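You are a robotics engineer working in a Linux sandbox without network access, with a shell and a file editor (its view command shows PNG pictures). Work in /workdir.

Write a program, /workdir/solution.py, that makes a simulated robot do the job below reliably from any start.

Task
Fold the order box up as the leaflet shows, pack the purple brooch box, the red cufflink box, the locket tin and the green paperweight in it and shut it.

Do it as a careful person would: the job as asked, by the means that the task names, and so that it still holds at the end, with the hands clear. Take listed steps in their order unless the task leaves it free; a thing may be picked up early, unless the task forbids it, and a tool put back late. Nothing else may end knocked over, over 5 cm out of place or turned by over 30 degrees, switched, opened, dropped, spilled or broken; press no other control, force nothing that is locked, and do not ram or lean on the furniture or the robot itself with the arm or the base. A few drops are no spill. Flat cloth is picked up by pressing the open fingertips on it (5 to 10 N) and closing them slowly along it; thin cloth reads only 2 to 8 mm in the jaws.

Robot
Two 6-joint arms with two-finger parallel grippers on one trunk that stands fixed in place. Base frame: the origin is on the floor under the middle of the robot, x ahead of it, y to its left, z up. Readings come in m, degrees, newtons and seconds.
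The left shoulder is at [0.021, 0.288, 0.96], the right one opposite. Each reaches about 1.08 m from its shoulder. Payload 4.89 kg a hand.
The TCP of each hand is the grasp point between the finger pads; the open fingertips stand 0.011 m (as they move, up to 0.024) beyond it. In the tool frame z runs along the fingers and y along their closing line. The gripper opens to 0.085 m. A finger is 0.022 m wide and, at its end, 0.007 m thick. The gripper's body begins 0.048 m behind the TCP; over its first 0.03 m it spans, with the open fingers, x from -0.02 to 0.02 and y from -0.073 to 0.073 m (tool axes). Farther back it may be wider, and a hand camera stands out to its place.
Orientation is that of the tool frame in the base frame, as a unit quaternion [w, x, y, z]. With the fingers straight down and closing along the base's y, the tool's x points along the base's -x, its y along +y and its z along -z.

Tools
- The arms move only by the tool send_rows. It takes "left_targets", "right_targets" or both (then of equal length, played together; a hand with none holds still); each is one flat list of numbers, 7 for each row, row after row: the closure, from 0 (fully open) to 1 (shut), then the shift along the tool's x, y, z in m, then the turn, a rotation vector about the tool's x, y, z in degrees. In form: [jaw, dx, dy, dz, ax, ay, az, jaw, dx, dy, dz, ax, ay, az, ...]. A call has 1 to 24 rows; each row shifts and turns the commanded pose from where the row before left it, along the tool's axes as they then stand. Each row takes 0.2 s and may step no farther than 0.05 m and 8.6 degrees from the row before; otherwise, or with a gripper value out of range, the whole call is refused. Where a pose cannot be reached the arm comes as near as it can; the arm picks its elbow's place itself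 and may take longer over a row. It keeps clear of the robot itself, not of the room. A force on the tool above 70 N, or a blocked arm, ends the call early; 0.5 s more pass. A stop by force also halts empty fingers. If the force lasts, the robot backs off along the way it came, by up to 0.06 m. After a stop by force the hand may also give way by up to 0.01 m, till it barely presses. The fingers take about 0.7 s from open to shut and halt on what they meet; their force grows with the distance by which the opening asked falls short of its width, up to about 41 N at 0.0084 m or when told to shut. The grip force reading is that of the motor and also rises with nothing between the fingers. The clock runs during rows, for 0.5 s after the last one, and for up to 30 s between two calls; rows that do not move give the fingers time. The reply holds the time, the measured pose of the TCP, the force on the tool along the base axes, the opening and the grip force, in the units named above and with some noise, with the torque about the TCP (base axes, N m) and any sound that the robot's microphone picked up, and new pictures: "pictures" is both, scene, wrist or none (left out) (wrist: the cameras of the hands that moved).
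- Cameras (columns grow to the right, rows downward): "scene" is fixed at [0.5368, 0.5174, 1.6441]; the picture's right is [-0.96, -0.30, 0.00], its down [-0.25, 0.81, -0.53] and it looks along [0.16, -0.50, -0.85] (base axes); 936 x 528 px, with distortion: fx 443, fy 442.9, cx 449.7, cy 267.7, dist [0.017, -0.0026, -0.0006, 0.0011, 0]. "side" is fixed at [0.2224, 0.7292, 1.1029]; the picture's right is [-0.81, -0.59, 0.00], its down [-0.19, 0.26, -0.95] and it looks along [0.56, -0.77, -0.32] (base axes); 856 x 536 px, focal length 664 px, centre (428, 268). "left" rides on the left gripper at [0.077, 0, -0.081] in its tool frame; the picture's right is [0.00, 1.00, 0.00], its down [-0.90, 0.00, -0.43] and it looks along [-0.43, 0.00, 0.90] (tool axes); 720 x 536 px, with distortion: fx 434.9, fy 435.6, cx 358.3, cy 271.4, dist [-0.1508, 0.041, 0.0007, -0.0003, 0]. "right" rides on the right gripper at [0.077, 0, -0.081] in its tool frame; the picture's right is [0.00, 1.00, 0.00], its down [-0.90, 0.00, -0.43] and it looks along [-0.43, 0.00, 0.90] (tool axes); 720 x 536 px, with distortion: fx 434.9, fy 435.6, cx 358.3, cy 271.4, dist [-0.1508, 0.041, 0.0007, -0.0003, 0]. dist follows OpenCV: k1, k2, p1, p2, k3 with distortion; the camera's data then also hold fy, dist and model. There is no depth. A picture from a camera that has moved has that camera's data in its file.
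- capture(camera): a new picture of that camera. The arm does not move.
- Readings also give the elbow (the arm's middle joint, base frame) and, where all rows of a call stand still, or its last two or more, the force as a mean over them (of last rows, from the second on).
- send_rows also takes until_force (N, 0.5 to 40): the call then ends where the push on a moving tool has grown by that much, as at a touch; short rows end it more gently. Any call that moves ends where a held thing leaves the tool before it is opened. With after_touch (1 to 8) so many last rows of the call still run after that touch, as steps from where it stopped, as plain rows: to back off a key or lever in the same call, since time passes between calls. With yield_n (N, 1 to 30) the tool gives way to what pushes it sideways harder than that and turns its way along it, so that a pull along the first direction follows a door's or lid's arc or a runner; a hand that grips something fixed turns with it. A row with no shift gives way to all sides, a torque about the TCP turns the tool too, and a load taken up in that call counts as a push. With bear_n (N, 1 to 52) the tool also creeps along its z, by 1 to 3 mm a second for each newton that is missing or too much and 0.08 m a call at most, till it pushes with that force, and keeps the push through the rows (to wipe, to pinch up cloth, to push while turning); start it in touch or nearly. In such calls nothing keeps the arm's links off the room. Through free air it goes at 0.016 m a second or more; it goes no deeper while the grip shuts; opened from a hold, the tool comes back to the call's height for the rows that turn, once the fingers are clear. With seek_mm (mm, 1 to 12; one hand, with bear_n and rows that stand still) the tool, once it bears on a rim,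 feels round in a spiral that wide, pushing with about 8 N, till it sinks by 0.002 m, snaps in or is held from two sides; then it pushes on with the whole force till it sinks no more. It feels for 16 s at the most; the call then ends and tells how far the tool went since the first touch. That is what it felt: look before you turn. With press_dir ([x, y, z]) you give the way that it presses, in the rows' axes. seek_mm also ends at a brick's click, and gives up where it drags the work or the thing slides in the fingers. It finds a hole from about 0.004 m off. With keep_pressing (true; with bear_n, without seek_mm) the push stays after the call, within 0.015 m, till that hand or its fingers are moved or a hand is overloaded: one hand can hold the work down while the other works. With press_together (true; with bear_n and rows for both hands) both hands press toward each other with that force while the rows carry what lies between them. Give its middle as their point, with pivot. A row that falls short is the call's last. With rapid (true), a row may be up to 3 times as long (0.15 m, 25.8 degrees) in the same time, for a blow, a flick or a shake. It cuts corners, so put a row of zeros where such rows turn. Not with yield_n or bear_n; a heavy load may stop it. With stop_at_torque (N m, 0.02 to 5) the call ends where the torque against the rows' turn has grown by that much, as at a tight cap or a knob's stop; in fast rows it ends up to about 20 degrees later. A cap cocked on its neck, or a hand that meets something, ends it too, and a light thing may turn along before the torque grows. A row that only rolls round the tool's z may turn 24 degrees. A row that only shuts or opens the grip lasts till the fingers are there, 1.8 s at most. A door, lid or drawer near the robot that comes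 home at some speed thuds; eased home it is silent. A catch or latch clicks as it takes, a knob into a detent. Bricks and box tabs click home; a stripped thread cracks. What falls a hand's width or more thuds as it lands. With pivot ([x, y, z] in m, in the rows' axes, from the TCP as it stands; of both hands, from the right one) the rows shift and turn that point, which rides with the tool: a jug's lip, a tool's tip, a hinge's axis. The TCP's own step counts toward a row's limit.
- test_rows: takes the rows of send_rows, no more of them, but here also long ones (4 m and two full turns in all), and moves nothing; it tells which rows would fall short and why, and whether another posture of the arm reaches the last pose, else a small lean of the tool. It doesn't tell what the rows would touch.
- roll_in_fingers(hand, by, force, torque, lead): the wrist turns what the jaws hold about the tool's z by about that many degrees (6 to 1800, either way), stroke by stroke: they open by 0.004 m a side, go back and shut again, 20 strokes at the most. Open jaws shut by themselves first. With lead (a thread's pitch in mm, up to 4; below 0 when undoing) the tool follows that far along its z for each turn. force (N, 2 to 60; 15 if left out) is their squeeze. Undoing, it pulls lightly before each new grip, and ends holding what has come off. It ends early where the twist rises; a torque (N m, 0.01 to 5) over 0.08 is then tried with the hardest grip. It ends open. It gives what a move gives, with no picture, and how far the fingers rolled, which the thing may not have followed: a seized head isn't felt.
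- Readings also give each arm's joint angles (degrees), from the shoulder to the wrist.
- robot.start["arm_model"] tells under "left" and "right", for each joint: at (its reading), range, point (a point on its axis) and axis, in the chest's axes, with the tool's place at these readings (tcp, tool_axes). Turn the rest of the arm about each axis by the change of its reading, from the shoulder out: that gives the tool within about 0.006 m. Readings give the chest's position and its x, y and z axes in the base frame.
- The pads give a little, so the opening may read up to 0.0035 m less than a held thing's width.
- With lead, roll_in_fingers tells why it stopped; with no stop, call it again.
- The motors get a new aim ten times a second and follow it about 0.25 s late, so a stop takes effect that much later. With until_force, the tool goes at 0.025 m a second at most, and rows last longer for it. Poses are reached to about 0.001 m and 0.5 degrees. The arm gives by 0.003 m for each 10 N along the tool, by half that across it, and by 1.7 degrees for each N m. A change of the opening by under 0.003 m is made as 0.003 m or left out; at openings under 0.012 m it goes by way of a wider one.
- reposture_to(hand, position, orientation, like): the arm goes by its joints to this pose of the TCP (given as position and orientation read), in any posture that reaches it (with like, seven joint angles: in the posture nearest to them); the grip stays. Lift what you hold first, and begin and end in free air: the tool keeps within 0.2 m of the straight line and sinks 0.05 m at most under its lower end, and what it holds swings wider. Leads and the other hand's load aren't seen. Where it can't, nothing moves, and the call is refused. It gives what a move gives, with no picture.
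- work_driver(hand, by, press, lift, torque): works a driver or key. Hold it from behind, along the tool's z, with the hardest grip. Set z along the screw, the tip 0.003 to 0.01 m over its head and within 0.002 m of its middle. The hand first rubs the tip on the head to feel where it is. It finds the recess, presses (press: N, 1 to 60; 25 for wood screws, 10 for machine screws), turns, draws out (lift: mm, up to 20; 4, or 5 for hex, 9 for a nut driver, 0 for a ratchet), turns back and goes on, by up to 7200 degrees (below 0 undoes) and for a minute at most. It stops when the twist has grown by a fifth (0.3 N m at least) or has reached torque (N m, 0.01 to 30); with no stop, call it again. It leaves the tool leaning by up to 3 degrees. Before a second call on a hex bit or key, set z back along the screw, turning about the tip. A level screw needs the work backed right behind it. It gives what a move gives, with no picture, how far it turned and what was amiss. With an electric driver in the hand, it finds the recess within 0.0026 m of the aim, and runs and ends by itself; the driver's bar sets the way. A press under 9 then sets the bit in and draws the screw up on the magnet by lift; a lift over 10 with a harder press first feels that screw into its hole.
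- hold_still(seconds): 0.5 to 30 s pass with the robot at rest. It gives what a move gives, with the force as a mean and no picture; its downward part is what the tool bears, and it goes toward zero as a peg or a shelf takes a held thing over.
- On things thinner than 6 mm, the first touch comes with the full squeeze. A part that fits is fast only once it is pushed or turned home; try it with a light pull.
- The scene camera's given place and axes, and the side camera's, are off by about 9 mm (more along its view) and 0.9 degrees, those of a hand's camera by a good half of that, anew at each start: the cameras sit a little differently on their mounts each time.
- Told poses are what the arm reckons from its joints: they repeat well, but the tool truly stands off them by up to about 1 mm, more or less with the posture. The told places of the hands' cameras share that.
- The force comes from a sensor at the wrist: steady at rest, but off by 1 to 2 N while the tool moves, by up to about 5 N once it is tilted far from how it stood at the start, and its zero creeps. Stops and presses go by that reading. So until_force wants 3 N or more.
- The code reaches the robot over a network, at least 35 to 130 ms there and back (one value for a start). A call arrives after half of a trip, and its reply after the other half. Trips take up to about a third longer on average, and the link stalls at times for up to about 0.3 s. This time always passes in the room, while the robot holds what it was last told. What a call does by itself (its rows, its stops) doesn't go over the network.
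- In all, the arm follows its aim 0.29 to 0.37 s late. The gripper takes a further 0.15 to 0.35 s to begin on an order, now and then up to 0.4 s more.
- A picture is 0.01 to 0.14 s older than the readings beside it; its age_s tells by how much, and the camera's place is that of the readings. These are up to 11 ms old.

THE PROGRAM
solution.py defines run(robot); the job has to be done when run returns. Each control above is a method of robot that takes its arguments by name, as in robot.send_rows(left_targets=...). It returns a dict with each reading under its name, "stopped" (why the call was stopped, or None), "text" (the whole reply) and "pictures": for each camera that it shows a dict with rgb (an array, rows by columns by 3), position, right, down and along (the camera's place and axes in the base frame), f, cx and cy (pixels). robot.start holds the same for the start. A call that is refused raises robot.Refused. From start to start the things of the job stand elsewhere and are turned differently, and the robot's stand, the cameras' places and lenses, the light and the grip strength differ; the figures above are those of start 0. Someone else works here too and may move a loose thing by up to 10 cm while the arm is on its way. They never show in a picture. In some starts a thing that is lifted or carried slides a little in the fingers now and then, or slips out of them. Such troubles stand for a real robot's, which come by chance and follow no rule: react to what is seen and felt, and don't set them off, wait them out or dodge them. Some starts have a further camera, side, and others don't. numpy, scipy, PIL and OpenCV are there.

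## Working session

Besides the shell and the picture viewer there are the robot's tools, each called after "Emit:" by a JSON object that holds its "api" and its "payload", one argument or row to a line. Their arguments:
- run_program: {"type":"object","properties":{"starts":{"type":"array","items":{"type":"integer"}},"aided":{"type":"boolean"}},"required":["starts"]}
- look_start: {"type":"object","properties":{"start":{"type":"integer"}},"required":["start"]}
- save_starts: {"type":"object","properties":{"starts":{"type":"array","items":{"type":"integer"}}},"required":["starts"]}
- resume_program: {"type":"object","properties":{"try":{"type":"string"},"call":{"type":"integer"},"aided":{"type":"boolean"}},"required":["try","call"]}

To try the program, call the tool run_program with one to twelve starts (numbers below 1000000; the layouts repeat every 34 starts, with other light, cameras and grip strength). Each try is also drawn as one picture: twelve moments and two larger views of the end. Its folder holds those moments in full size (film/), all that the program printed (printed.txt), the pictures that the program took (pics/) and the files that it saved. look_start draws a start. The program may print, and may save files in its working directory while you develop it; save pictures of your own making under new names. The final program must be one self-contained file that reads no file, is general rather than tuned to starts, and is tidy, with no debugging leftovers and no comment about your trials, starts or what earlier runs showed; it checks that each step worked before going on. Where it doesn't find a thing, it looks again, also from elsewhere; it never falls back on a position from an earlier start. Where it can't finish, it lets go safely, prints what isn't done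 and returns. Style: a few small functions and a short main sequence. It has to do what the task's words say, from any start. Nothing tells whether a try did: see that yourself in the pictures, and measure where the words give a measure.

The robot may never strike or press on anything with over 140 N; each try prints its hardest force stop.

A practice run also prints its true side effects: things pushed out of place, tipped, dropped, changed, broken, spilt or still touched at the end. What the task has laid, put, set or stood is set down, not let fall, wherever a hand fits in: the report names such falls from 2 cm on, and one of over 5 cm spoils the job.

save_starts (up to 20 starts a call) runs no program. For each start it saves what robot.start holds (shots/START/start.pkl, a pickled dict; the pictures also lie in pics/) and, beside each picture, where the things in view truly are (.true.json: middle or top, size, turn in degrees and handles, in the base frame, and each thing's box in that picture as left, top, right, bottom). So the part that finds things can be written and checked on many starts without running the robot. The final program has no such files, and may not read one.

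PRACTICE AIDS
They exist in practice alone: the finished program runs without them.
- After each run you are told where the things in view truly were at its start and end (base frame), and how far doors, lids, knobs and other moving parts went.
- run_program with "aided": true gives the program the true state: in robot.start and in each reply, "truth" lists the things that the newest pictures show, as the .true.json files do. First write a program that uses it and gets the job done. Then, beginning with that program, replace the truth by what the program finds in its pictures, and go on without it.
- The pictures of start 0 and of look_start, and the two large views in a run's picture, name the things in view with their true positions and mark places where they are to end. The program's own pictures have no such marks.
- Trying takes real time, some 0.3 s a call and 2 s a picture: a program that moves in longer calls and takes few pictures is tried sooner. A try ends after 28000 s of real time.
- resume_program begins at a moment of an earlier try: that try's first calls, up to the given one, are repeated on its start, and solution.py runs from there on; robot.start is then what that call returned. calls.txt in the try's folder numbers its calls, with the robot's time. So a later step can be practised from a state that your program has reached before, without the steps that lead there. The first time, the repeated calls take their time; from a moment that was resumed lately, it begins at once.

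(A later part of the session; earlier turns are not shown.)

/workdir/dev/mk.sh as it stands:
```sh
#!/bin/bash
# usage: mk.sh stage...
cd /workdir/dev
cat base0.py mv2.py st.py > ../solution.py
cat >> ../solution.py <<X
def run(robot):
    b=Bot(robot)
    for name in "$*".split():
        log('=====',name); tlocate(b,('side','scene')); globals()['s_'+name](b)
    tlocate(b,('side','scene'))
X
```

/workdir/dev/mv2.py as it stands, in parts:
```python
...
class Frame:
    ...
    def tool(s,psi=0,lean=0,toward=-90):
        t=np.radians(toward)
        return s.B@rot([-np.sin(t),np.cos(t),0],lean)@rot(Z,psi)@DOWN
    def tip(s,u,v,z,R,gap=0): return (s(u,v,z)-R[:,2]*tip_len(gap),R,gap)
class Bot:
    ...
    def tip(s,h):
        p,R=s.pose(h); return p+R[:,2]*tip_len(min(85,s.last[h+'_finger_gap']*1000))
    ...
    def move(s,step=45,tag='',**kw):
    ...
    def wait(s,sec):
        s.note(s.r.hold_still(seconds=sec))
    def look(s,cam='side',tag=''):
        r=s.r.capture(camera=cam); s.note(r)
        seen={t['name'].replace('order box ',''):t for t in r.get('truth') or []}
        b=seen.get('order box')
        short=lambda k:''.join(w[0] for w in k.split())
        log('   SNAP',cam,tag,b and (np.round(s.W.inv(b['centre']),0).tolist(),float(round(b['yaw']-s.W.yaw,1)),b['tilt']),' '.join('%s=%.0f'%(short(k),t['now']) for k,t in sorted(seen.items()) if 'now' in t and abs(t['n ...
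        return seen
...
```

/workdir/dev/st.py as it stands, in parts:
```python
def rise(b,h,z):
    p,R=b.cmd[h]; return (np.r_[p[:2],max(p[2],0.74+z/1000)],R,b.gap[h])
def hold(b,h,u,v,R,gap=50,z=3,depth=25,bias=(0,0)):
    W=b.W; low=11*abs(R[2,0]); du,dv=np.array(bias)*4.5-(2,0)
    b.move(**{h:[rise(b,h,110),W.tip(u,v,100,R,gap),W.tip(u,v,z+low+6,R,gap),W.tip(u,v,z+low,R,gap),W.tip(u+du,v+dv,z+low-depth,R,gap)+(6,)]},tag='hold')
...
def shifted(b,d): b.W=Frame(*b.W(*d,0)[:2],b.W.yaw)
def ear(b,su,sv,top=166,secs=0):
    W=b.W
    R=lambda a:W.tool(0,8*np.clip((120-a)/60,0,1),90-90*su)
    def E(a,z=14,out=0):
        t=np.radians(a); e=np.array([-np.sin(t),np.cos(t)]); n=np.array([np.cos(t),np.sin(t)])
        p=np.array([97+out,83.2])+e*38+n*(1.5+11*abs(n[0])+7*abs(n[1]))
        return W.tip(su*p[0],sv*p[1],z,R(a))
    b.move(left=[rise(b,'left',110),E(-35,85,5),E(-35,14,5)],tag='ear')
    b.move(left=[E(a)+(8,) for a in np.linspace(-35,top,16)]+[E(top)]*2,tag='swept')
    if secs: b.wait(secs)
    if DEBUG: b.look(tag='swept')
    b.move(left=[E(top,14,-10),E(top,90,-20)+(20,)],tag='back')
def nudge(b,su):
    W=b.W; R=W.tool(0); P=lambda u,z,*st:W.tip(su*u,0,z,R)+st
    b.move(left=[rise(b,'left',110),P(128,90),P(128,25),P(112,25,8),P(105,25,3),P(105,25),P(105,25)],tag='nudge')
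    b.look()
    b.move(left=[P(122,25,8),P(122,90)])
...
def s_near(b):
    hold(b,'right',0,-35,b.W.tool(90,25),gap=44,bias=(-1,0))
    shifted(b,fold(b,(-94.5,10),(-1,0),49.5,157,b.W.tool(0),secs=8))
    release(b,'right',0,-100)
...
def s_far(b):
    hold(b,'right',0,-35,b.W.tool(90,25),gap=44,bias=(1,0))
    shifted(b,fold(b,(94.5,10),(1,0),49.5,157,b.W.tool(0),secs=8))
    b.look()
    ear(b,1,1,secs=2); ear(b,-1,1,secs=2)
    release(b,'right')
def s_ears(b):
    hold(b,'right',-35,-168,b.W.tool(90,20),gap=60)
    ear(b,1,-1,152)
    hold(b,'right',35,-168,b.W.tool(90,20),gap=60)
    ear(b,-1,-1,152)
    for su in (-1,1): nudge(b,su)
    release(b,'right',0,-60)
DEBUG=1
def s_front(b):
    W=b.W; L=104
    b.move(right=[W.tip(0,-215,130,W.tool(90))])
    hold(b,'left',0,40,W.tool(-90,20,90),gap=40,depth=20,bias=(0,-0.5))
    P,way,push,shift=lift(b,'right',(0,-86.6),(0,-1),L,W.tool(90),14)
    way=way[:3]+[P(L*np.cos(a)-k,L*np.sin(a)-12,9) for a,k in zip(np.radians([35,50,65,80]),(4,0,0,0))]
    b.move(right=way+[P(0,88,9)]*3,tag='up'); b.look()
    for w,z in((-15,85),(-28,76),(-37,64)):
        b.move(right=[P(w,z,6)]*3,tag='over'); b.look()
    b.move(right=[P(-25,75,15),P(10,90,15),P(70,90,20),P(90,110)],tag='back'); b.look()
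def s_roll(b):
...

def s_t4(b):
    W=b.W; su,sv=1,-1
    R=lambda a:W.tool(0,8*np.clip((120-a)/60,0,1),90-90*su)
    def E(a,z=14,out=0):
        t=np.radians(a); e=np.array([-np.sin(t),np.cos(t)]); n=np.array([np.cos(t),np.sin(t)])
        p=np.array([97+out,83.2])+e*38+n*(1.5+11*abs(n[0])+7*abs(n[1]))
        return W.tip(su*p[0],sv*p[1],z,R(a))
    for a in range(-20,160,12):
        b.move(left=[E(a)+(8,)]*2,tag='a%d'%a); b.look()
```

```bash
cd /workdir; dev/lg
```

```text
021_start0
===== t4
 SNAP side ([737.0, 182.0, 2.0], 1.0, 0) lbe=94 lfe=-16 ls=81 rbe=95 rfe=-12 rs=80
 SNAP scene ([737.0, 182.0, 2.0], 1.0, 0) lbe=94 lfe=-16 ls=81 rbe=95 rfe=-12 rs=80
 LOC 0.7368 0.1818 0.6 7
 118.6 a-20 l tip [123.2 -114.2 13.9] err [-0.4 -0.1 -0.1] a0.5 F [0.6 0.1 0.3] g0.0 
 SNAP side ([0.0, 0.0, 2.0], 0.4, 0) lbe=94 lfe=-16 ls=81 rbe=95 rfe=-12 rs=80
 120.0 a-8 l tip [116.1 -119.1 14.4] err [0.4 -0. 0.4] a0.5 F [0.7 0.1 -0.1] g0.0 
 SNAP side ([0.0, 0.0, 2.0], 0.4, 0) lbe=94 lfe=-16 ls=81 rbe=95 rfe=-8 rs=80
 121.5 a4 l tip [108.1 -122.1 14.] err [0.6 0. 0.] a0.5 F [1.1 0.5 -0.3] g0.0 
 SNAP side ([0.0, 0.0, 2.0], 0.4, 0) lbe=94 lfe=-16 ls=81 rbe=95 rfe=1 rs=82
 123.0 a16 l tip [99.7 -123.5 13.4] err [-0.5 0.2 -0.6] a0.5 F [1.3 -0. 0.] g0.0 
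 SNAP side ([0.0, 0.0, 2.0], 0.4, 0) lbe=94 lfe=-16 ls=81 rbe=95 rfe=14 rs=82
 124.3 a28 l tip [92.4 -123.2 13.8] err [0.2 0.4 -0.2] a0.5 F [1.7 0.1 -0.4] g0.0 
 SNAP side ([0.0, 0.0, 2.0], 0.4, 0) lbe=94 lfe=-16 ls=81 rbe=95 rfe=24 rs=84
 125.7 a40 l tip [83.6 -121.5 14.] err [-0.2 0.1 0.] a0.5 F [1.5 -0.5 -0.8] g0.0 
 SNAP side ([0.0, 0.0, 2.0], 0.4, 0) lbe=94 lfe=-16 ls=81 rbe=95 rfe=37 rs=86
 127.2 a52 l tip [75.8 -118.1 14.2] err [0.1 -0.5 0.2] a0.5 F [1.2 -0.7 -0.2] g0.0 
 SNAP side ([0.0, 0.0, 2.0], 0.4, 0) lbe=94 lfe=-16 ls=81 rbe=95 rfe=50 rs=88
 128.6 a64 l tip [68.2 -111.4 13.8] err [-0.3 -0.2 -0.2] a0.4 F [1.1 -1.1 0.] g0.0 
 SNAP side ([0.0, 0.0, 2.0], 0.4, 0) lbe=94 lfe=-16 ls=81 rbe=95 rfe=65 rs=90
 130.1 a76 l tip [63.5 -102.7 13.7] err [0.5 0.3 -0.3] a0.4 F [0.3 -1.1 0.3] g0.0 
 SNAP side ([0.0, 0.0, 2.0], 0.4, 0) lbe=94 lfe=-16 ls=81 rbe=95 rfe=81 rs=91
 131.6 a88 l tip [59.1 -93.2 14.6] err [-0.4 0.2 0.7] a0.4 F [0.9 -1.4 -0.5] g0.0 
 SNAP side ([0.0, 0.0, 2.0], 0.4, 0) lbe=94 lfe=-16 ls=81 rbe=95 rfe=100 rs=92
 132.8 a100 l tip [58. -87.4 13.2] err [0. -0.6 -0.8] a0.4 F [0.5 -1.8 0.] g0.0 
 SNAP side ([0.0, 0.0, 2.0], 0.4, 0) lbe=94 lfe=-16 ls=81 rbe=95 rfe=111 rs=92
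 134.2 a112 l tip [57.2 -79.8 15.] err [-0.3 0.4 1.] a0.6 F [-0. -1. 0.8] g0.0 
 SNAP side ([0.0, 0.0, 2.0], 0.4, 0) lbe=94 lfe=-16 ls=81 rbe=95 rfe=120 rs=89
 135.4 a124 l tip [58. -73.1 13.5] err [-0.1 -0.1 -0.5] a0.4 F [-0. -1.8 0.1] g0.0 
 SNAP side ([0.0, 0.0, 2.0], 0.4, 0) lbe=94 lfe=-16 ls=81 rbe=95 rfe=128 rs=87
 136.7 a136 l tip [60.5 -65.7 13.8] err [0. 0. -0.2] a0.4 F [-0.1 -1.5 0.] g0.0 
 SNAP side ([0.0, 0.0, 2.0], 0.4, 0) lbe=94 lfe=-16 ls=81 rbe=95 rfe=138 rs=85
 138.1 a148 l tip [64.5 -58.2 14.6] err [-0.1 0.5 0.6] a0.3 F [-0.1 -1.1 0.2] g0.0 
 SNAP side ([0.0, 0.0, 2.0], 0.4, 0) lbe=94 lfe=-16 ls=81 rbe=95 rfe=148 rs=83
 SNAP side ([0.0, 0.0, 2.0], 0.4, 0) lbe=94 lfe=-16 ls=81 rbe=95 rfe=148 rs=83
 SNAP scene ([0.0, 0.0, 2.0], 0.4, 0) lbe=94 lfe=-16 ls=81 rbe=95 rfe=148 rs=83
 LOC 0.7368 0.1820 0.6 7
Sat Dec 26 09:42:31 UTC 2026
```

```bash
cd /workdir; python3 - <<'E'
s=open('dev/st.py').read()
a=s.index('def ear('); e=s.index('def nudge')
s=s[:a]+'''def ear(b,su,sv,top=166,secs=0):
    W=b.W
    def E(a,z=14,off=0):
        t=np.radians(a); e=np.array([-np.sin(t),np.cos(t)]); n=np.array([np.cos(t),np.sin(t)])
        p=np.array([95.5,83.2])+e*40+n*(12.5+off)
        R=W.tool(su*sv*np.clip(a,0,140),14,np.degrees(np.arctan2(sv*n[1],su*n[0])))
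        return W.tip(su*p[0],sv*p[1],z,R)
    b.move(left=[rise(b,'left',110),E(-35,85),E(-35)],tag='ear')
    if DEBUG>1:
        for a in range(-20,top,15): b.move(left=[E(a)+(8,)]*2,tag='a%d'%a); b.look()
    else: b.move(left=[E(a) for a in np.linspace(-35,top,int(top+35)//8+1)],tag='sweep')
    b.move(left=[E(top)]*2,tag='swept')
    if secs: b.wait(secs)
    if DEBUG: b.look(tag='swept')
    b.move(left=[E(top,14,8),E(top,90,15)+(20,)],tag='back')
'''+s[e:]
s=s.replace("(94.5,10),(1,0),49.5,157","(94.5,10),(1,0),49.5,161").replace("hold(b,'right',0,-35,b.W.tool(90,25),gap=44,bias=(1,0))","hold(b,'right',-10,-35,b.W.tool(90,25),gap=50,bias=(1,0))")
s=s.replace("hold(b,'right',-35,-168,b.W.tool(90,20),gap=60)","hold(b,'right',-35,-168,b.W.tool(90,25),gap=60)").replace("hold(b,'right',35,-168,b.W.tool(90,20),gap=60)","hold(b,'right',45,-168,b.W.tool(90,25),gap=60)")
s=s[:s.index('def s_t4')].replace('DEBUG=1','DEBUG=2')
open('dev/st.py','w').write(s)
E
dev/mk.sh near carry far ears front roll
```

```text
(no output)
```

Emit:
{"api": "run_program", "payload": {
  "starts": [0],
  "aided": true
}}

```text
start 0: the program ran to its end; ended at 281 s after 220 calls; force stops 0; side effects: none; picture: runs/022_start0/film.png
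truly, at the start (base frame, m): order box middle [0.765, 0.091, 0.741], turned 8.0 degrees; purple brooch box middle [0.797, -0.194, 0.762], turned -19.0 degrees; order box inside top [0.765, 0.092, 0.743], turned 8.0 degrees; red cufflink box middle [0.844, -0.312, 0.762], turned -29.0 degrees; locket tin middle [0.88, -0.229, 0.761], turned -23.0 degrees; green paperweight middle [0.762, -0.276, 0.762], turned -23.0 degrees; order box left back ear middle [0.631, 0.183, 0.741], turned to 0.0 degrees (shut 90.0, open 0.0); order box left side middle [0.647, 0.074, 0.741], turned to 0.0 degrees (shut 90.0, open 0.0); order box left lid wing middle [0.625, 0.293, 0.741], turned to 0.0 degrees (shut 90.0, open 0.0); order box back wall middle [0.749, 0.201, 0.741], turned to -0.0 degrees (shut 90.0, open 0.0); order box left front ear middle [0.663, -0.038, 0.741], turned to -0.0 degrees (shut 90.0, open 0.0); order box lid middle [0.734, 0.306, 0.741], turned to 0.0 degrees (shut 90.0, open 0.0); order box front wall middle [0.781, -0.019, 0.741], turned to -0.0 degrees (shut 90.0, open 0.0); order box wall top middle [0.785, -0.047, 0.741], turned to -0.0 degrees (shut 90.0, open 0.0); order box inner wall middle [0.789, -0.074, 0.741], turned to -0.0 degrees (shut 90.0, open 0.0); order box right back ear middle [0.867, 0.217, 0.741], turned to 0.0 degrees (shut 90.0, open 0.0)
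truly, at the end (base frame, m): order box middle [0.738, 0.18, 0.741], turned 0.0 degrees; purple brooch box middle [0.797, -0.194, 0.762], turned -19.0 degrees; order box inside top [0.738, 0.182, 0.743], turned 0.0 degrees; red cufflink box middle [0.844, -0.312, 0.762], turned -29.0 degrees; locket tin middle [0.88, -0.229, 0.761], turned -23.0 degrees; green paperweight middle [0.762, -0.276, 0.762], turned -23.0 degrees; order box inner wall middle [0.738, 0.067, 0.811], turned to 1.5 degrees (shut 90.0, open 0.0); order box wall top middle [0.738, 0.064, 0.784], turned to 42.4 degrees (shut 90.0, open 0.0); order box front wall middle [0.738, 0.079, 0.761], turned to 52.3 degrees (shut 90.0, open 0.0); order box left front ear middle [0.67, 0.093, 0.769], turned to 82.6 degrees (shut 90.0, open 0.0); order box right front ear middle [0.806, 0.094, 0.769], turned to 82.7 degrees (shut 90.0, open 0.0); order box left back ear middle [0.668, 0.261, 0.769], turned to 95.4 degrees (shut 90.0, open 0.0); order box right back ear middle [0.807, 0.262, 0.769], turned to 94.2 degrees (shut 90.0, open 0.0); order box back wall middle [0.738, 0.292, 0.742], turned to 0.2 degrees (shut 90.0, open 0.0); order box lid middle [0.737, 0.398, 0.742], turned to -0.2 degrees (shut 90.0, open 0.0); order box left side middle [0.641, 0.18, 0.766], turned to 83.7 degrees (shut 90.0, open 0.0)
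truly, parts that move: order box left back ear turns from 90 (shut) to 0 (open) degrees: 0 at the start, -36.9 to 166.4 on the way, 95.4 at the end; order box left side turns from 90 (shut) to 0 (open) degrees: 0 at the start, 0 to 148.8 on the way, 83.7 at the end; order box left lid wing turns from 90 (shut) to 0 (open) degrees: 0 at the start, 0 to 0 on the way, 0 at the end; order box back wall turns from 90 (shut) to 0 (open) degrees: -0 at the start, -0.1 to 0.3 on the way, 0.2 at the end; order box left front ear turns from 90 (shut) to 0 (open) degrees: -0 at the start, -36.9 to 149.3 on the way, 82.6 at the end; order box lid turns from 90 (shut) to 0 (open) degrees: 0 at the start, -0.2 to 0 on the way, -0.2 at the end; order box front wall turns from 90 (shut) to 0 (open) degrees: -0 at the start, -0.3 to 91.8 on the way, 52.3 at the end; order box wall top turns from 90 (shut) to 0 (open) degrees: -0 at the start, -0.2 to 75.3 on the way, 42.4 at the end
```

```bash
cd /workdir; dev/lg | sed -n '/= far/,$p' | grep -v ' a-*[0-9]* l tip' | sed 's/SNAP side//'
```

```text
===== far
  ([0.0, 0.0, 2.0], 0.0, 0) lbe=-17 lfe=-17 ls=88
 SNAP scene ([0.0, 0.0, 2.0], 0.0, 0) lbe=-17 lfe=-17 ls=88
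 LOC 0.7349 0.1803 0.1 6
 50.4 hold r tip [-7.7 -34.2 6.7] err [0.1 0.9 23.3] a1.0 F [-10.8 -3.5 42.] g54.0 
 54.9 l tip [165. 11.1 9.8] err [0.9 1. 0.3] a0.3 F [0.3 -0.4 0.1] g0.0 
 56.3 beside l tip [163.2 9.7 0.1] err [-0.8 -0.4 0.1] a0.3 F [0.5 -0.2 0.1] g0.0 
 58.4 edge l tip [154.3 9.6 -0.6] err [6.6 -0.5 4.8] a1.6 F [22.8 -1.5 4.4] g0.0 
edge at 48.81341515379222 expected 49.5 d 7.313415153792221 N 22.328872531728102
 65.0 up l tip [107.1 9.2 38.7] err [-0.1 -0.8 -0.8] a0.4 F [3.8 -0.8 -0.2] g0.0 
push 3.279426000314188
 68.5 over l tip [73.7 9.1 23.1] err [3.3 -1. 7.8] a0.8 F [10.1 -0.6 13.6] g0.0 
  over ([0.0, 1.0, 1.0], -0.1, 0) lbe=-17 lfe=-17 ls=88 rbe=-48 rfe=-48 rs=152
 79.8 back l tip [112.1 9.4 91.4] err [-1.5 -0.6 -0.1] a0.3 F [-0. -0.4 -0.1] g0.0 
  ([0.0, 1.0, 1.0], -0.1, 0) lbe=-17 lfe=-17 ls=88 rbe=-23 rfe=-23 rs=89
 82.0 ear l tip [129. 108.9 13.8] err [0.3 0.1 -0.2] a0.2 F [0.9 -0.2 -0.3] g0.0 
  ([0.0, 1.0, 1.0], -0.1, 0) lfe=-17 ls=88 rbe=-23 rfe=-23 rs=89
  ([0.0, 1.0, 1.0], -0.1, 0) lfe=-17 ls=88 rbe=-7 rfe=-23 rs=89
  ([0.0, 1.0, 1.0], -0.1, 0) lfe=-17 ls=88 rbe=7 rfe=-23 rs=89
  ([0.0, 1.0, 1.0], -0.1, 0) lfe=-17 ls=88 rbe=23 rfe=-23 rs=89
  ([0.0, 1.0, 1.0], -0.1, 0) lfe=-17 ls=88 rbe=39 rs=89
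  ([0.0, 1.0, 1.0], -0.1, 0) lfe=-17 ls=88 rbe=54 rs=89
  ([1.0, 1.0, 1.0], -0.1, 0) lfe=-17 ls=88 rbe=71 rs=89
  ([1.0, 1.0, 1.0], -0.1, 0) lfe=-17 ls=88 rbe=85 rs=88
  ([1.0, 1.0, 1.0], -0.1, 0) lfe=-17 ls=88 rbe=102 rfe=-23 rs=86
  ([1.0, 1.0, 1.0], -0.1, 0) lfe=-17 ls=88 rbe=116 rfe=-23 rs=85
  ([1.0, 1.0, 1.0], -0.1, 0) lfe=-17 ls=88 rbe=130 rfe=-23 rs=84
  ([1.0, 1.0, 1.0], -0.1, 0) lbe=-17 lfe=-17 ls=88 rbe=144 rfe=-23 rs=84
  ([1.0, 1.0, 1.0], -0.1, 0) lbe=-17 lfe=-17 ls=88 rbe=159 rfe=-23 rs=83
 102.2 swept l tip [73.5 47.1 14.] err [-0.3 -0.3 0.] a0.3 F [-0.8 -0.7 0.4] g0.0 
  swept ([1.0, 1.0, 1.0], -0.1, 0) lbe=-17 lfe=-17 ls=88 rbe=165 rfe=-23 rs=83
 106.6 back l tip [59.8 51.5 90.2] err [0.6 0.5 0.2] a0.3 F [0.1 -0.7 0.5] g0.0 
 111.4 ear l tip [-129.4 108.1 14.1] err [-0.6 -0.6 0.1] a0.4 F [0.5 -0.8 0.] g0.0 
  ([1.0, 1.0, 1.0], -0.1, 0) lbe=-17 lfe=-17 ls=88 rfe=-23 rs=81
  ([1.0, 1.0, 1.0], -0.1, 0) lbe=-7 lfe=-17 ls=88 rfe=-23 rs=81
  ([1.0, 1.0, 1.0], -0.1, 0) lbe=7 lfe=-17 ls=88 rfe=-23 rs=81
  ([1.0, 1.0, 1.0], -0.1, 0) lbe=24 lfe=-17 ls=88 rfe=-23 rs=81
  ([2.0, 1.0, 1.0], -0.1, 0) lbe=38 lfe=-17 ls=88 rs=81
  ([2.0, 1.0, 1.0], -0.1, 0) lbe=55 lfe=-17 ls=88 rs=81
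  ([2.0, 1.0, 1.0], -0.1, 0) lbe=70 lfe=-17 ls=87 rs=81
  ([2.0, 1.0, 1.0], -0.1, 0) lbe=85 lfe=-17 ls=87 rbe=94 rs=81
  ([2.0, 1.0, 1.0], -0.1, 0) lbe=100 lfe=-17 ls=86 rbe=94 rfe=-23 rs=81
  ([2.0, 1.0, 1.0], -0.1, 0) lbe=116 lfe=-17 ls=85 rbe=94 rfe=-23 rs=81
  ([2.0, 1.0, 1.0], -0.1, 0) lbe=131 lfe=-17 ls=84 rbe=94 rfe=-23 rs=81
  ([2.0, 1.0, 1.0], -0.1, 0) lbe=144 lfe=-17 ls=82 rbe=94 rfe=-23 rs=81
  ([2.0, 1.0, 1.0], -0.1, 0) lbe=161 lfe=-17 ls=81 rbe=94 rfe=-23 rs=81
 131.7 swept l tip [-73.4 47.6 13.7] err [0.3 0.1 -0.3] a0.2 F [1. 0.5 -0.5] g0.0 
  swept ([2.0, 1.0, 1.0], -0.1, 0) lbe=166 lfe=-17 ls=81 rbe=94 rfe=-23 rs=81
 136.2 back l tip [-59.9 51.4 90.6] err [-0.8 0.4 0.6] a0.2 F [0.2 -0.2 -0.3] g0.0 
 138.4 release r tip [-7.3 -35. 100.9] err [0.3 0. 0.1] a0.0 F [2. -0.6 -1.2] g50.0 
===== ears
  ([2.0, 1.0, 1.0], -0.1, 0) lbe=96 lfe=-17 ls=80 rbe=94 rfe=-23 rs=81
 SNAP scene ([2.0, 1.0, 1.0], -0.1, 0) lbe=96 lfe=-17 ls=80 rbe=94 rfe=-23 rs=81
 LOC 0.7367 0.1806 0.4 7
 141.8 hold r tip [-34.9 -168. 6.7] err [2.1 0.3 23.1] a0.4 F [-3.7 0.1 43.8] g64.4 
 146.5 ear l tip [128.3 -108.5 14.6] err [-0.3 0.1 0.6] a0.3 F [0.4 -0.4 -0.2] g0.0 
  ([0.0, 0.0, 2.0], -0.4, 0) lbe=96 lfe=-17 ls=80 rbe=94 rfe=-18 rs=81
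  ([0.0, 0.0, 2.0], -0.4, 0) lbe=96 lfe=-17 ls=80 rbe=94 rfe=-2 rs=81
  ([0.0, 0.0, 2.0], -0.4, 0) lbe=96 lfe=-17 ls=80 rbe=94 rfe=12 rs=81
  ([0.0, 0.0, 2.0], -0.4, 0) lbe=96 lfe=-17 ls=80 rbe=94 rfe=23 rs=81
  ([0.0, 0.0, 2.0], -0.4, 0) lbe=96 lfe=-17 ls=80 rbe=94 rfe=39 rs=83
  ([0.0, 0.0, 2.0], -0.4, 0) lbe=96 lfe=-17 ls=80 rbe=94 rfe=55 rs=85
  ([0.0, 0.0, 2.0], -0.4, 0) lbe=96 lfe=-17 ls=80 rbe=94 rfe=69 rs=84
  ([0.0, 0.0, 2.0], -0.4, 0) lbe=96 lfe=-17 ls=80 rbe=94 rfe=84 rs=84
  ([0.0, 0.0, 2.0], -0.4, 0) lbe=96 lfe=-17 ls=80 rbe=94 rfe=99 rs=83
  ([0.0, 0.0, 2.0], -0.4, 0) lbe=96 lfe=-17 ls=80 rbe=94 rfe=113 rs=82
  ([0.0, 0.0, 2.0], -0.4, 0) lbe=96 lfe=-17 ls=80 rbe=94 rfe=129 rs=81
  ([0.0, 0.0, 2.0], -0.4, 0) lbe=96 lfe=-17 ls=80 rbe=94 rfe=142 rs=81
 165.6 swept l tip [65.9 -54.1 14.] err [0.4 -0.3 0.] a0.4 F [-0.3 -1.9 0.5] g0.0 
  swept ([0.0, 0.0, 2.0], -0.4, 0) lbe=96 lfe=-17 ls=80 rbe=94 rfe=150 rs=81
 167.4 back l tip [52.2 -60.5 89.7] err [-0.2 0.2 -0.3] a0.1 F [0.1 -0.8 0.2] g0.0 
 171.6 hold r tip [45.7 -167.9 6.9] err [2.7 0.4 23.3] a0.4 F [-2.7 0.8 41.1] g64.0 
 176.4 ear l tip [-129. -109.3 15.7] err [-0.2 -0.6 1.7] a0.5 F [-0.1 -0.5 0.7] g0.0 
  ([0.0, -1.0, 2.0], -0.4, 0) lbe=96 lfe=-15 ls=80 rbe=94 rfe=80 rs=80
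  ([0.0, -1.0, 2.0], -0.4, 0) lbe=96 lfe=-2 ls=80 rbe=94 rfe=80 rs=80
  ([0.0, -1.0, 2.0], -0.4, 0) lbe=96 lfe=12 ls=80 rbe=94 rfe=80 rs=80
  ([0.0, -1.0, 2.0], -0.4, 0) lbe=96 lfe=26 ls=82 rbe=94 rfe=80 rs=80
  ([0.0, -1.0, 2.0], -0.4, 0) lbe=96 lfe=40 ls=83 rbe=94 rfe=80 rs=80
  ([0.0, -1.0, 2.0], -0.4, 0) lbe=96 lfe=55 ls=84 rbe=94 rfe=80 rs=80
  ([0.0, -1.0, 2.0], -0.4, 0) lbe=96 lfe=69 ls=84 rbe=94 rfe=80 rs=80
  ([0.0, -1.0, 2.0], -0.4, 0) lbe=96 lfe=85 ls=84 rbe=94 rfe=80 rs=80
  ([0.0, -1.0, 2.0], -0.4, 0) lbe=96 lfe=99 ls=84 rbe=94 rfe=80 rs=80
  ([0.0, -1.0, 2.0], -0.4, 0) lbe=96 lfe=114 ls=83 rbe=94 rfe=80 rs=80
  ([0.0, -1.0, 2.0], -0.4, 0) lbe=96 lfe=129 ls=82 rbe=94 rfe=80 rs=80
  ([0.0, -1.0, 2.0], -0.4, 0) lbe=96 lfe=143 ls=82 rbe=94 rfe=80 rs=80
 195.1 swept l tip [-65.4 -54.3 14.7] err [0.2 -0.6 0.7] a0.2 F [1.3 -0.7 -0.3] g0.0 
  swept ([0.0, -1.0, 2.0], -0.4, 0) lbe=96 lfe=149 ls=81 rbe=94 rfe=80 rs=80
 197.0 back l tip [-52.3 -60.2 89.7] err [0. 0.5 -0.3] a0.3 F [0.5 -0.1 -0.7] g0.0 
 204.0 nudge l tip [-106.1 -0.3 25.2] err [-1.1 -0.3 0.2] a0.5 F [-2.2 -0.8 -0.4] g0.0 
  ([0.0, -1.0, 2.0], -0.4, 0) lbe=96 lfe=80 ls=92 rbe=94 rfe=80 rs=80
 205.6 l tip [-120.9 0. 89.8] err [1. 0. -0.2] a0.5 F [0.8 -0.4 0.1] g0.0 
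 209.6 nudge l tip [106.1 1.4 24.6] err [1. 1.4 -0.4] a0.6 F [4.4 -1.8 0.] g0.0 
  ([0.0, -1.0, 2.0], -0.4, 0) lbe=96 lfe=80 ls=88 rbe=94 rfe=80 rs=92
 211.5 l tip [121.8 1.3 89.1] err [-0.2 1.3 -0.9] a0.5 F [0.5 -0.4 0.] g0.0 
 214.1 release r tip [42.8 -228.1 102.3] err [-0.2 -0. -0.4] a0.1 F [1.9 0.6 -1.2] g60.0 
===== front
  ([-1.0, -1.0, 2.0], -0.4, 0) lbe=96 lfe=79 rbe=94 rfe=80 rs=90
 SNAP scene ([-1.0, -1.0, 2.0], -0.4, 0) lbe=96 lfe=79 rbe=94 rfe=80 rs=90
 LOC 0.7364 0.1799 0.2 6
 215.8 r tip [0.6 -215.4 130.5] err [0.6 -0.5 0.5] a0.3 F [0.9 0.5 -0.5] g0.0 
 220.4 hold l tip [0.8 38.7 5.2] err [2.9 0.8 18.1] a0.3 F [-5.8 2. 41.4] g42.4 
 222.9 r tip [-0.3 -209.9 9.5] err [-0.4 0.6 -0.] a0.3 F [0.2 0.3 0.7] g0.0 
 224.3 beside r tip [0.6 -210.8 0.6] err [0.5 -0.3 0.6] a0.3 F [0.5 -0. 0.] g0.0 
 226.2 edge r tip [0.7 -200. -0.1] err [0.5 -3. 2.9] a0.4 F [-1.1 -7.1 7.8] g0.0 
 227.6 edge r tip [0.7 -199.9 -0.] err [0.6 -6.1 3.] a0.7 F [-2.9 -15.5 9.3] g0.0 
edge at 102.28296276877387 expected 104 d 6.422459096238299 N 15.488219464826795
 235.8 up r tip [0.2 -95.4 90.5] err [0.1 1.2 1.] a0.2 F [1. -1.1 2.8] g0.0 
  ([1.0, 0.0, 1.0], -0.2, 0) fw=72 iw=10 lbe=96 lfe=86 ls=83 rbe=94 rfe=87 rs=84 wt=33
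 237.6 over r tip [-0.1 -81.7 86.1] err [-0.2 -0. -0.4] a0.3 F [0.5 -1.7 2.7] g0.0 
  ([1.0, 0.0, 1.0], -0.2, 0) fw=85 iw=8 lbe=96 lfe=89 ls=83 rbe=94 rfe=89 rs=84 wt=29
 239.5 over r tip [0.4 -69.6 78.] err [0.3 -0.9 0.5] a0.2 F [-0.4 -3. 2.6] g0.0 
  ([1.0, 0.0, 1.0], -0.2, 0) fw=91 iw=10 lbe=96 lfe=94 ls=83 rbe=94 rfe=94 rs=84 wt=37
 241.4 over r tip [0.8 -60.6 66.1] err [0.7 -0.9 0.6] a0.3 F [0. -2.7 3.6] g0.0 
  ([1.0, 0.0, 1.0], -0.2, 0) fw=91 iw=12 lbe=96 lfe=99 ls=83 rbe=94 rfe=99 rs=84 wt=57
 244.0 back r tip [0.2 -186.8 110.2] err [0.1 -0.2 -1.3] a0.3 F [-0.3 0.6 -0.2] g0.0 
  ([1.0, 0.0, 1.0], -0.2, 0) fw=49 iw=2 lbe=96 lfe=81 ls=83 rbe=94 rfe=82 rs=84 wt=27
===== roll
  ([1.0, 0.0, 1.0], -0.2, 0) fw=49 iw=2 lbe=96 lfe=81 ls=83 rbe=94 rfe=82 rs=84 wt=27
 SNAP scene ([1.0, 0.0, 1.0], -0.2, 0) fw=49 iw=2 lbe=96 lfe=81 ls=83 rbe=94 rfe=82 rs=84 wt=27
 LOC 0.7372 0.1804 0.1 6
 247.7 behind r tip [-0. -190.4 59.2] err [-0.1 0.5 0.3] a0.3 F [2. -0. -0.2] g42.4 
 251.1 roll r tip [0.4 -121.3 58.7] err [0.3 -0.4 -0.2] a0.3 F [1.8 -1.5 0.4] g42.4 
  ([-0.0, -0.0, 1.0], -0.1, 0) fw=73 iw=2 lbe=96 lfe=86 ls=82 rbe=94 rfe=86 rs=83 wt=31
 253.6 roll r tip [0.1 -90.8 57.7] err [-0. 0.1 0.7] a0.3 F [3. -3. -0.2] g42.8 
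  ([-0.0, -0.0, 1.0], -0.1, 0) fw=91 iw=3 lbe=96 lfe=95 ls=82 rbe=94 rfe=95 rs=83 wt=38
 255.6 roll r tip [0. -75.8 54.8] err [-0.1 0.2 1.6] a0.3 F [2.6 -2.6 1.5] g44.4 
  ([-0.0, -0.0, 1.0], -0.1, 0) fw=91 iw=5 lbe=96 lfe=96 ls=82 rbe=94 rfe=97 rs=83 wt=44
 258.2 roll r tip [0.4 -69.8 49.6] err [0.4 -0.3 5.3] a0.2 F [0.1 -4.4 7.2] g44.8 
  ([-0.0, -0.0, 1.0], -0.1, 0) fw=91 iw=7 lbe=96 lfe=98 ls=82 rbe=94 rfe=98 rs=83 wt=51
 260.1 roll r tip [0.6 -68.6 44.2] err [0.5 -0.5 5.3] a0.3 F [-0. -4.8 9.4] g45.6 
  ([-0.0, -0.0, 1.0], -0.1, 0) fw=91 iw=11 lbe=96 lfe=99 ls=83 rbe=94 rfe=99 rs=83 wt=57
 261.9 roll r tip [0.7 -69.3 39.8] err [0.5 -1.8 6.1] a0.5 F [-1. -8.7 11.6] g46.8 
  ([-0.0, -0.0, 1.0], -0.1, 0) fw=91 iw=11 lbe=96 lfe=99 ls=83 rbe=94 rfe=100 rs=83 wt=57
 263.6 roll r tip [1.1 -71.2 36.4] err [0.9 -0.6 8.5] a0.5 F [0.1 -5.7 15.] g42.8 
  ([-0.0, -0.0, 1.0], -0.1, 0) fw=92 iw=9 lbe=95 lfe=103 ls=82 rbe=94 rfe=103 rs=83 wt=58
 265.2 roll r tip [1.3 -72.2 35.6] err [1. 0.5 14.3] a0.9 F [-2.6 -4.9 24.4] g42.8 
  ([-0.0, -0.0, 1.0], -0.1, 0) fw=91 iw=10 lbe=95 lfe=100 ls=82 rbe=94 rfe=100 rs=83 wt=59
 266.9 roll r tip [1.6 -75.1 34.7] err [1.2 2.3 14.7] a1.0 F [0.2 -0.4 25.4] g42.8 
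  ([-0.0, -0.0, 1.0], -0.1, 0) fw=87 iw=12 lbe=95 lfe=95 ls=82 rbe=94 rfe=95 rs=83 wt=62
 268.6 roll r tip [1.4 -80.4 32.3] err [1. 1.1 14.] a0.9 F [-1.7 -1.9 25.4] g43.6 
  ([-0.0, -0.0, 1.0], -0.1, 0) fw=80 iw=12 lbe=95 lfe=88 ls=84 rbe=94 rfe=88 rs=84 wt=70
 270.3 roll r tip [1.8 -84.1 31.5] err [1.4 0.4 13.2] a0.9 F [-3.5 -3.4 23.2] g43.6 
  ([1.0, -0.0, 1.0], -0.1, 0) fw=76 iw=12 lbe=95 lfe=87 ls=84 rbe=94 rfe=87 rs=84 wt=75
 271.9 squeeze r tip [1.8 -84.2 31.4] err [1.5 0.3 13.1] a0.8 F [-3.3 -3.5 22.6] g43.6 
  ([1.0, -0.0, 1.0], -0.1, 0) fw=76 iw=12 lbe=95 lfe=87 ls=84 rbe=94 rfe=87 rs=84 wt=75
 274.5 open r tip [1.7 -83.1 31.8] err [1.3 1.3 13.5] a0.9 F [-1. 1.2 0.8] g43.6 
  ([1.0, -0.0, 1.0], -0.1, 0) fw=77 iw=11 lbe=95 lfe=88 ls=84 rbe=94 rfe=88 rs=84 wt=75
 278.5 release r tip [0.8 -142.5 97.1] err [-0.5 0.7 0.8] a0.2 F [0.7 0.4 -0.1] g30.4 
 281.2 release l tip [0.2 97.3 117.2] err [2.9 -0. 18.5] a0.6 F [-0.4 -0.2 0.1] g40.0 
  ([1.0, -0.0, 1.0], -0.1, 0) fw=52 iw=2 lbe=95 lfe=83 ls=84 rbe=94 rfe=83 wt=42
 SNAP scene ([1.0, -0.0, 1.0], -0.1, 0) fw=52 iw=2 lbe=95 lfe=83 ls=84 rbe=94 rfe=83 wt=42
 LOC 0.7378 0.1803 0.1 6
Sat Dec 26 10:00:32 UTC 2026
```

```bash
cd /workdir; python3 - <<'E'
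s=open('dev/st.py').read()
s=s.replace("(94.5,10),(1,0),49.5,161","(94.5,10),(1,0),49.5,164").replace("(-94.5,10),(-1,0),49.5,157","(-94.5,10),(-1,0),49.5,162")
s=s.replace("def E(a,z=14,off=0):","def E(a,z=None,off=0):\n        z=z or np.interp(a,[60,115],[10,22])")
s=s.replace("E(-35,85),E(-35)]","E(-45,85),E(-45)]").replace("np.linspace(-35,top,int(top+35)//8+1)","np.linspace(-45,top,int(top+45)//8+1)").replace("E(top,14,8)","E(top,22,8)")
s=s.replace("ear(b,1,-1,152)","ear(b,1,-1,162,1)").replace("ear(b,-1,-1,152)","ear(b,-1,-1,162,1)").replace("DEBUG=2","DEBUG=1")
s=s.replace("for w,z in((-15,85),(-28,76),(-37,64)):","for w,z in((-15,85),(-28,76),(-37,64),(-41,53),(-43,46),(-43,39),(-42,32)):")
s=s.replace("b.move(right=[P(-25,75,15),","b.move(right=[P(-42,55,15),P(-25,80,15),")
s=s.replace("P(112,25,8),P(105,25,3),P(105,25),P(105,25)","P(112,25,8),P(105.5,25,3),P(105.5,25),P(105.5,25)")
open('dev/st.py','w').write(s)
E
dev/mk.sh near carry far ears front roll
```

```text
(no output)
```

Emit:
{"api": "run_program", "payload": {
  "starts": [0],
  "aided": true
}}

```text
start 0: the program ran to its end; ended at 248 s after 138 calls; force stops 0; side effects: none; picture: runs/023_start0/film.png
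truly, at the start (base frame, m): order box middle [0.765, 0.091, 0.741], turned 8.0 degrees; purple brooch box middle [0.797, -0.194, 0.762], turned -19.0 degrees; order box inside top [0.765, 0.092, 0.743], turned 8.0 degrees; red cufflink box middle [0.844, -0.312, 0.762], turned -29.0 degrees; locket tin middle [0.88, -0.229, 0.761], turned -23.0 degrees; green paperweight middle [0.762, -0.276, 0.762], turned -23.0 degrees; order box left back ear middle [0.631, 0.183, 0.741], turned to 0.0 degrees (shut 90.0, open 0.0); order box left side middle [0.647, 0.074, 0.741], turned to 0.0 degrees (shut 90.0, open 0.0); order box left lid wing middle [0.625, 0.293, 0.741], turned to 0.0 degrees (shut 90.0, open 0.0); order box back wall middle [0.749, 0.201, 0.741], turned to -0.0 degrees (shut 90.0, open 0.0); order box left front ear middle [0.663, -0.038, 0.741], turned to -0.0 degrees (shut 90.0, open 0.0); order box lid middle [0.734, 0.306, 0.741], turned to 0.0 degrees (shut 90.0, open 0.0); order box front wall middle [0.781, -0.019, 0.741], turned to -0.0 degrees (shut 90.0, open 0.0); order box wall top middle [0.785, -0.047, 0.741], turned to -0.0 degrees (shut 90.0, open 0.0); order box inner wall middle [0.789, -0.074, 0.741], turned to -0.0 degrees (shut 90.0, open 0.0); order box right back ear middle [0.867, 0.217, 0.741], turned to 0.0 degrees (shut 90.0, open 0.0)
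truly, at the end (base frame, m): order box middle [0.737, 0.179, 0.741], turned 0.0 degrees; purple brooch box middle [0.797, -0.194, 0.762], turned -19.0 degrees; order box inside top [0.737, 0.181, 0.743], turned 0.0 degrees; red cufflink box middle [0.844, -0.312, 0.762], turned -29.0 degrees; locket tin middle [0.88, -0.229, 0.761], turned -23.0 degrees; green paperweight middle [0.762, -0.276, 0.762], turned -23.0 degrees; order box wall top middle [0.737, 0.064, 0.783], turned to 57.3 degrees (shut 90.0, open 0.0); order box inner wall middle [0.737, 0.087, 0.796], turned to 48.0 degrees (shut 90.0, open 0.0); order box front wall middle [0.737, 0.078, 0.761], turned to 52.0 degrees (shut 90.0, open 0.0); order box left back ear middle [0.671, 0.261, 0.765], turned to 94.3 degrees (shut 90.0, open 0.0); order box back wall middle [0.738, 0.291, 0.742], turned to 0.2 degrees (shut 90.0, open 0.0); order box right back ear middle [0.805, 0.261, 0.766], turned to 93.7 degrees (shut 90.0, open 0.0); order box right front ear middle [0.802, 0.096, 0.766], turned to 89.1 degrees (shut 90.0, open 0.0); order box left front ear middle [0.673, 0.096, 0.765], turned to 88.6 degrees (shut 90.0, open 0.0); order box lid middle [0.738, 0.397, 0.742], turned to -0.2 degrees (shut 90.0, open 0.0); order box left side middle [0.644, 0.18, 0.766], turned to 91.3 degrees (shut 90.0, open 0.0)
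truly, parts that move: order box left back ear turns from 90 (shut) to 0 (open) degrees: 0 at the start, -58.3 to 164.2 on the way, 94.3 at the end; order box left side turns from 90 (shut) to 0 (open) degrees: 0 at the start, 0 to 154.6 on the way, 91.3 at the end; order box left lid wing turns from 90 (shut) to 0 (open) degrees: 0 at the start, 0 to 0 on the way, 0 at the end; order box back wall turns from 90 (shut) to 0 (open) degrees: -0 at the start, -0.2 to 0.4 on the way, 0.2 at the end; order box left front ear turns from 90 (shut) to 0 (open) degrees: -0 at the start, -58.4 to 157.2 on the way, 88.6 at the end; order box lid turns from 90 (shut) to 0 (open) degrees: 0 at the start, -0.2 to 0 on the way, -0.2 at the end; order box front wall turns from 90 (shut) to 0 (open) degrees: -0 at the start, -0.3 to 90.6 on the way, 52 at the end; order box wall top turns from 90 (shut) to 0 (open) degrees: -0 at the start, -0.1 to 98.9 on the way, 57.3 at the end
```

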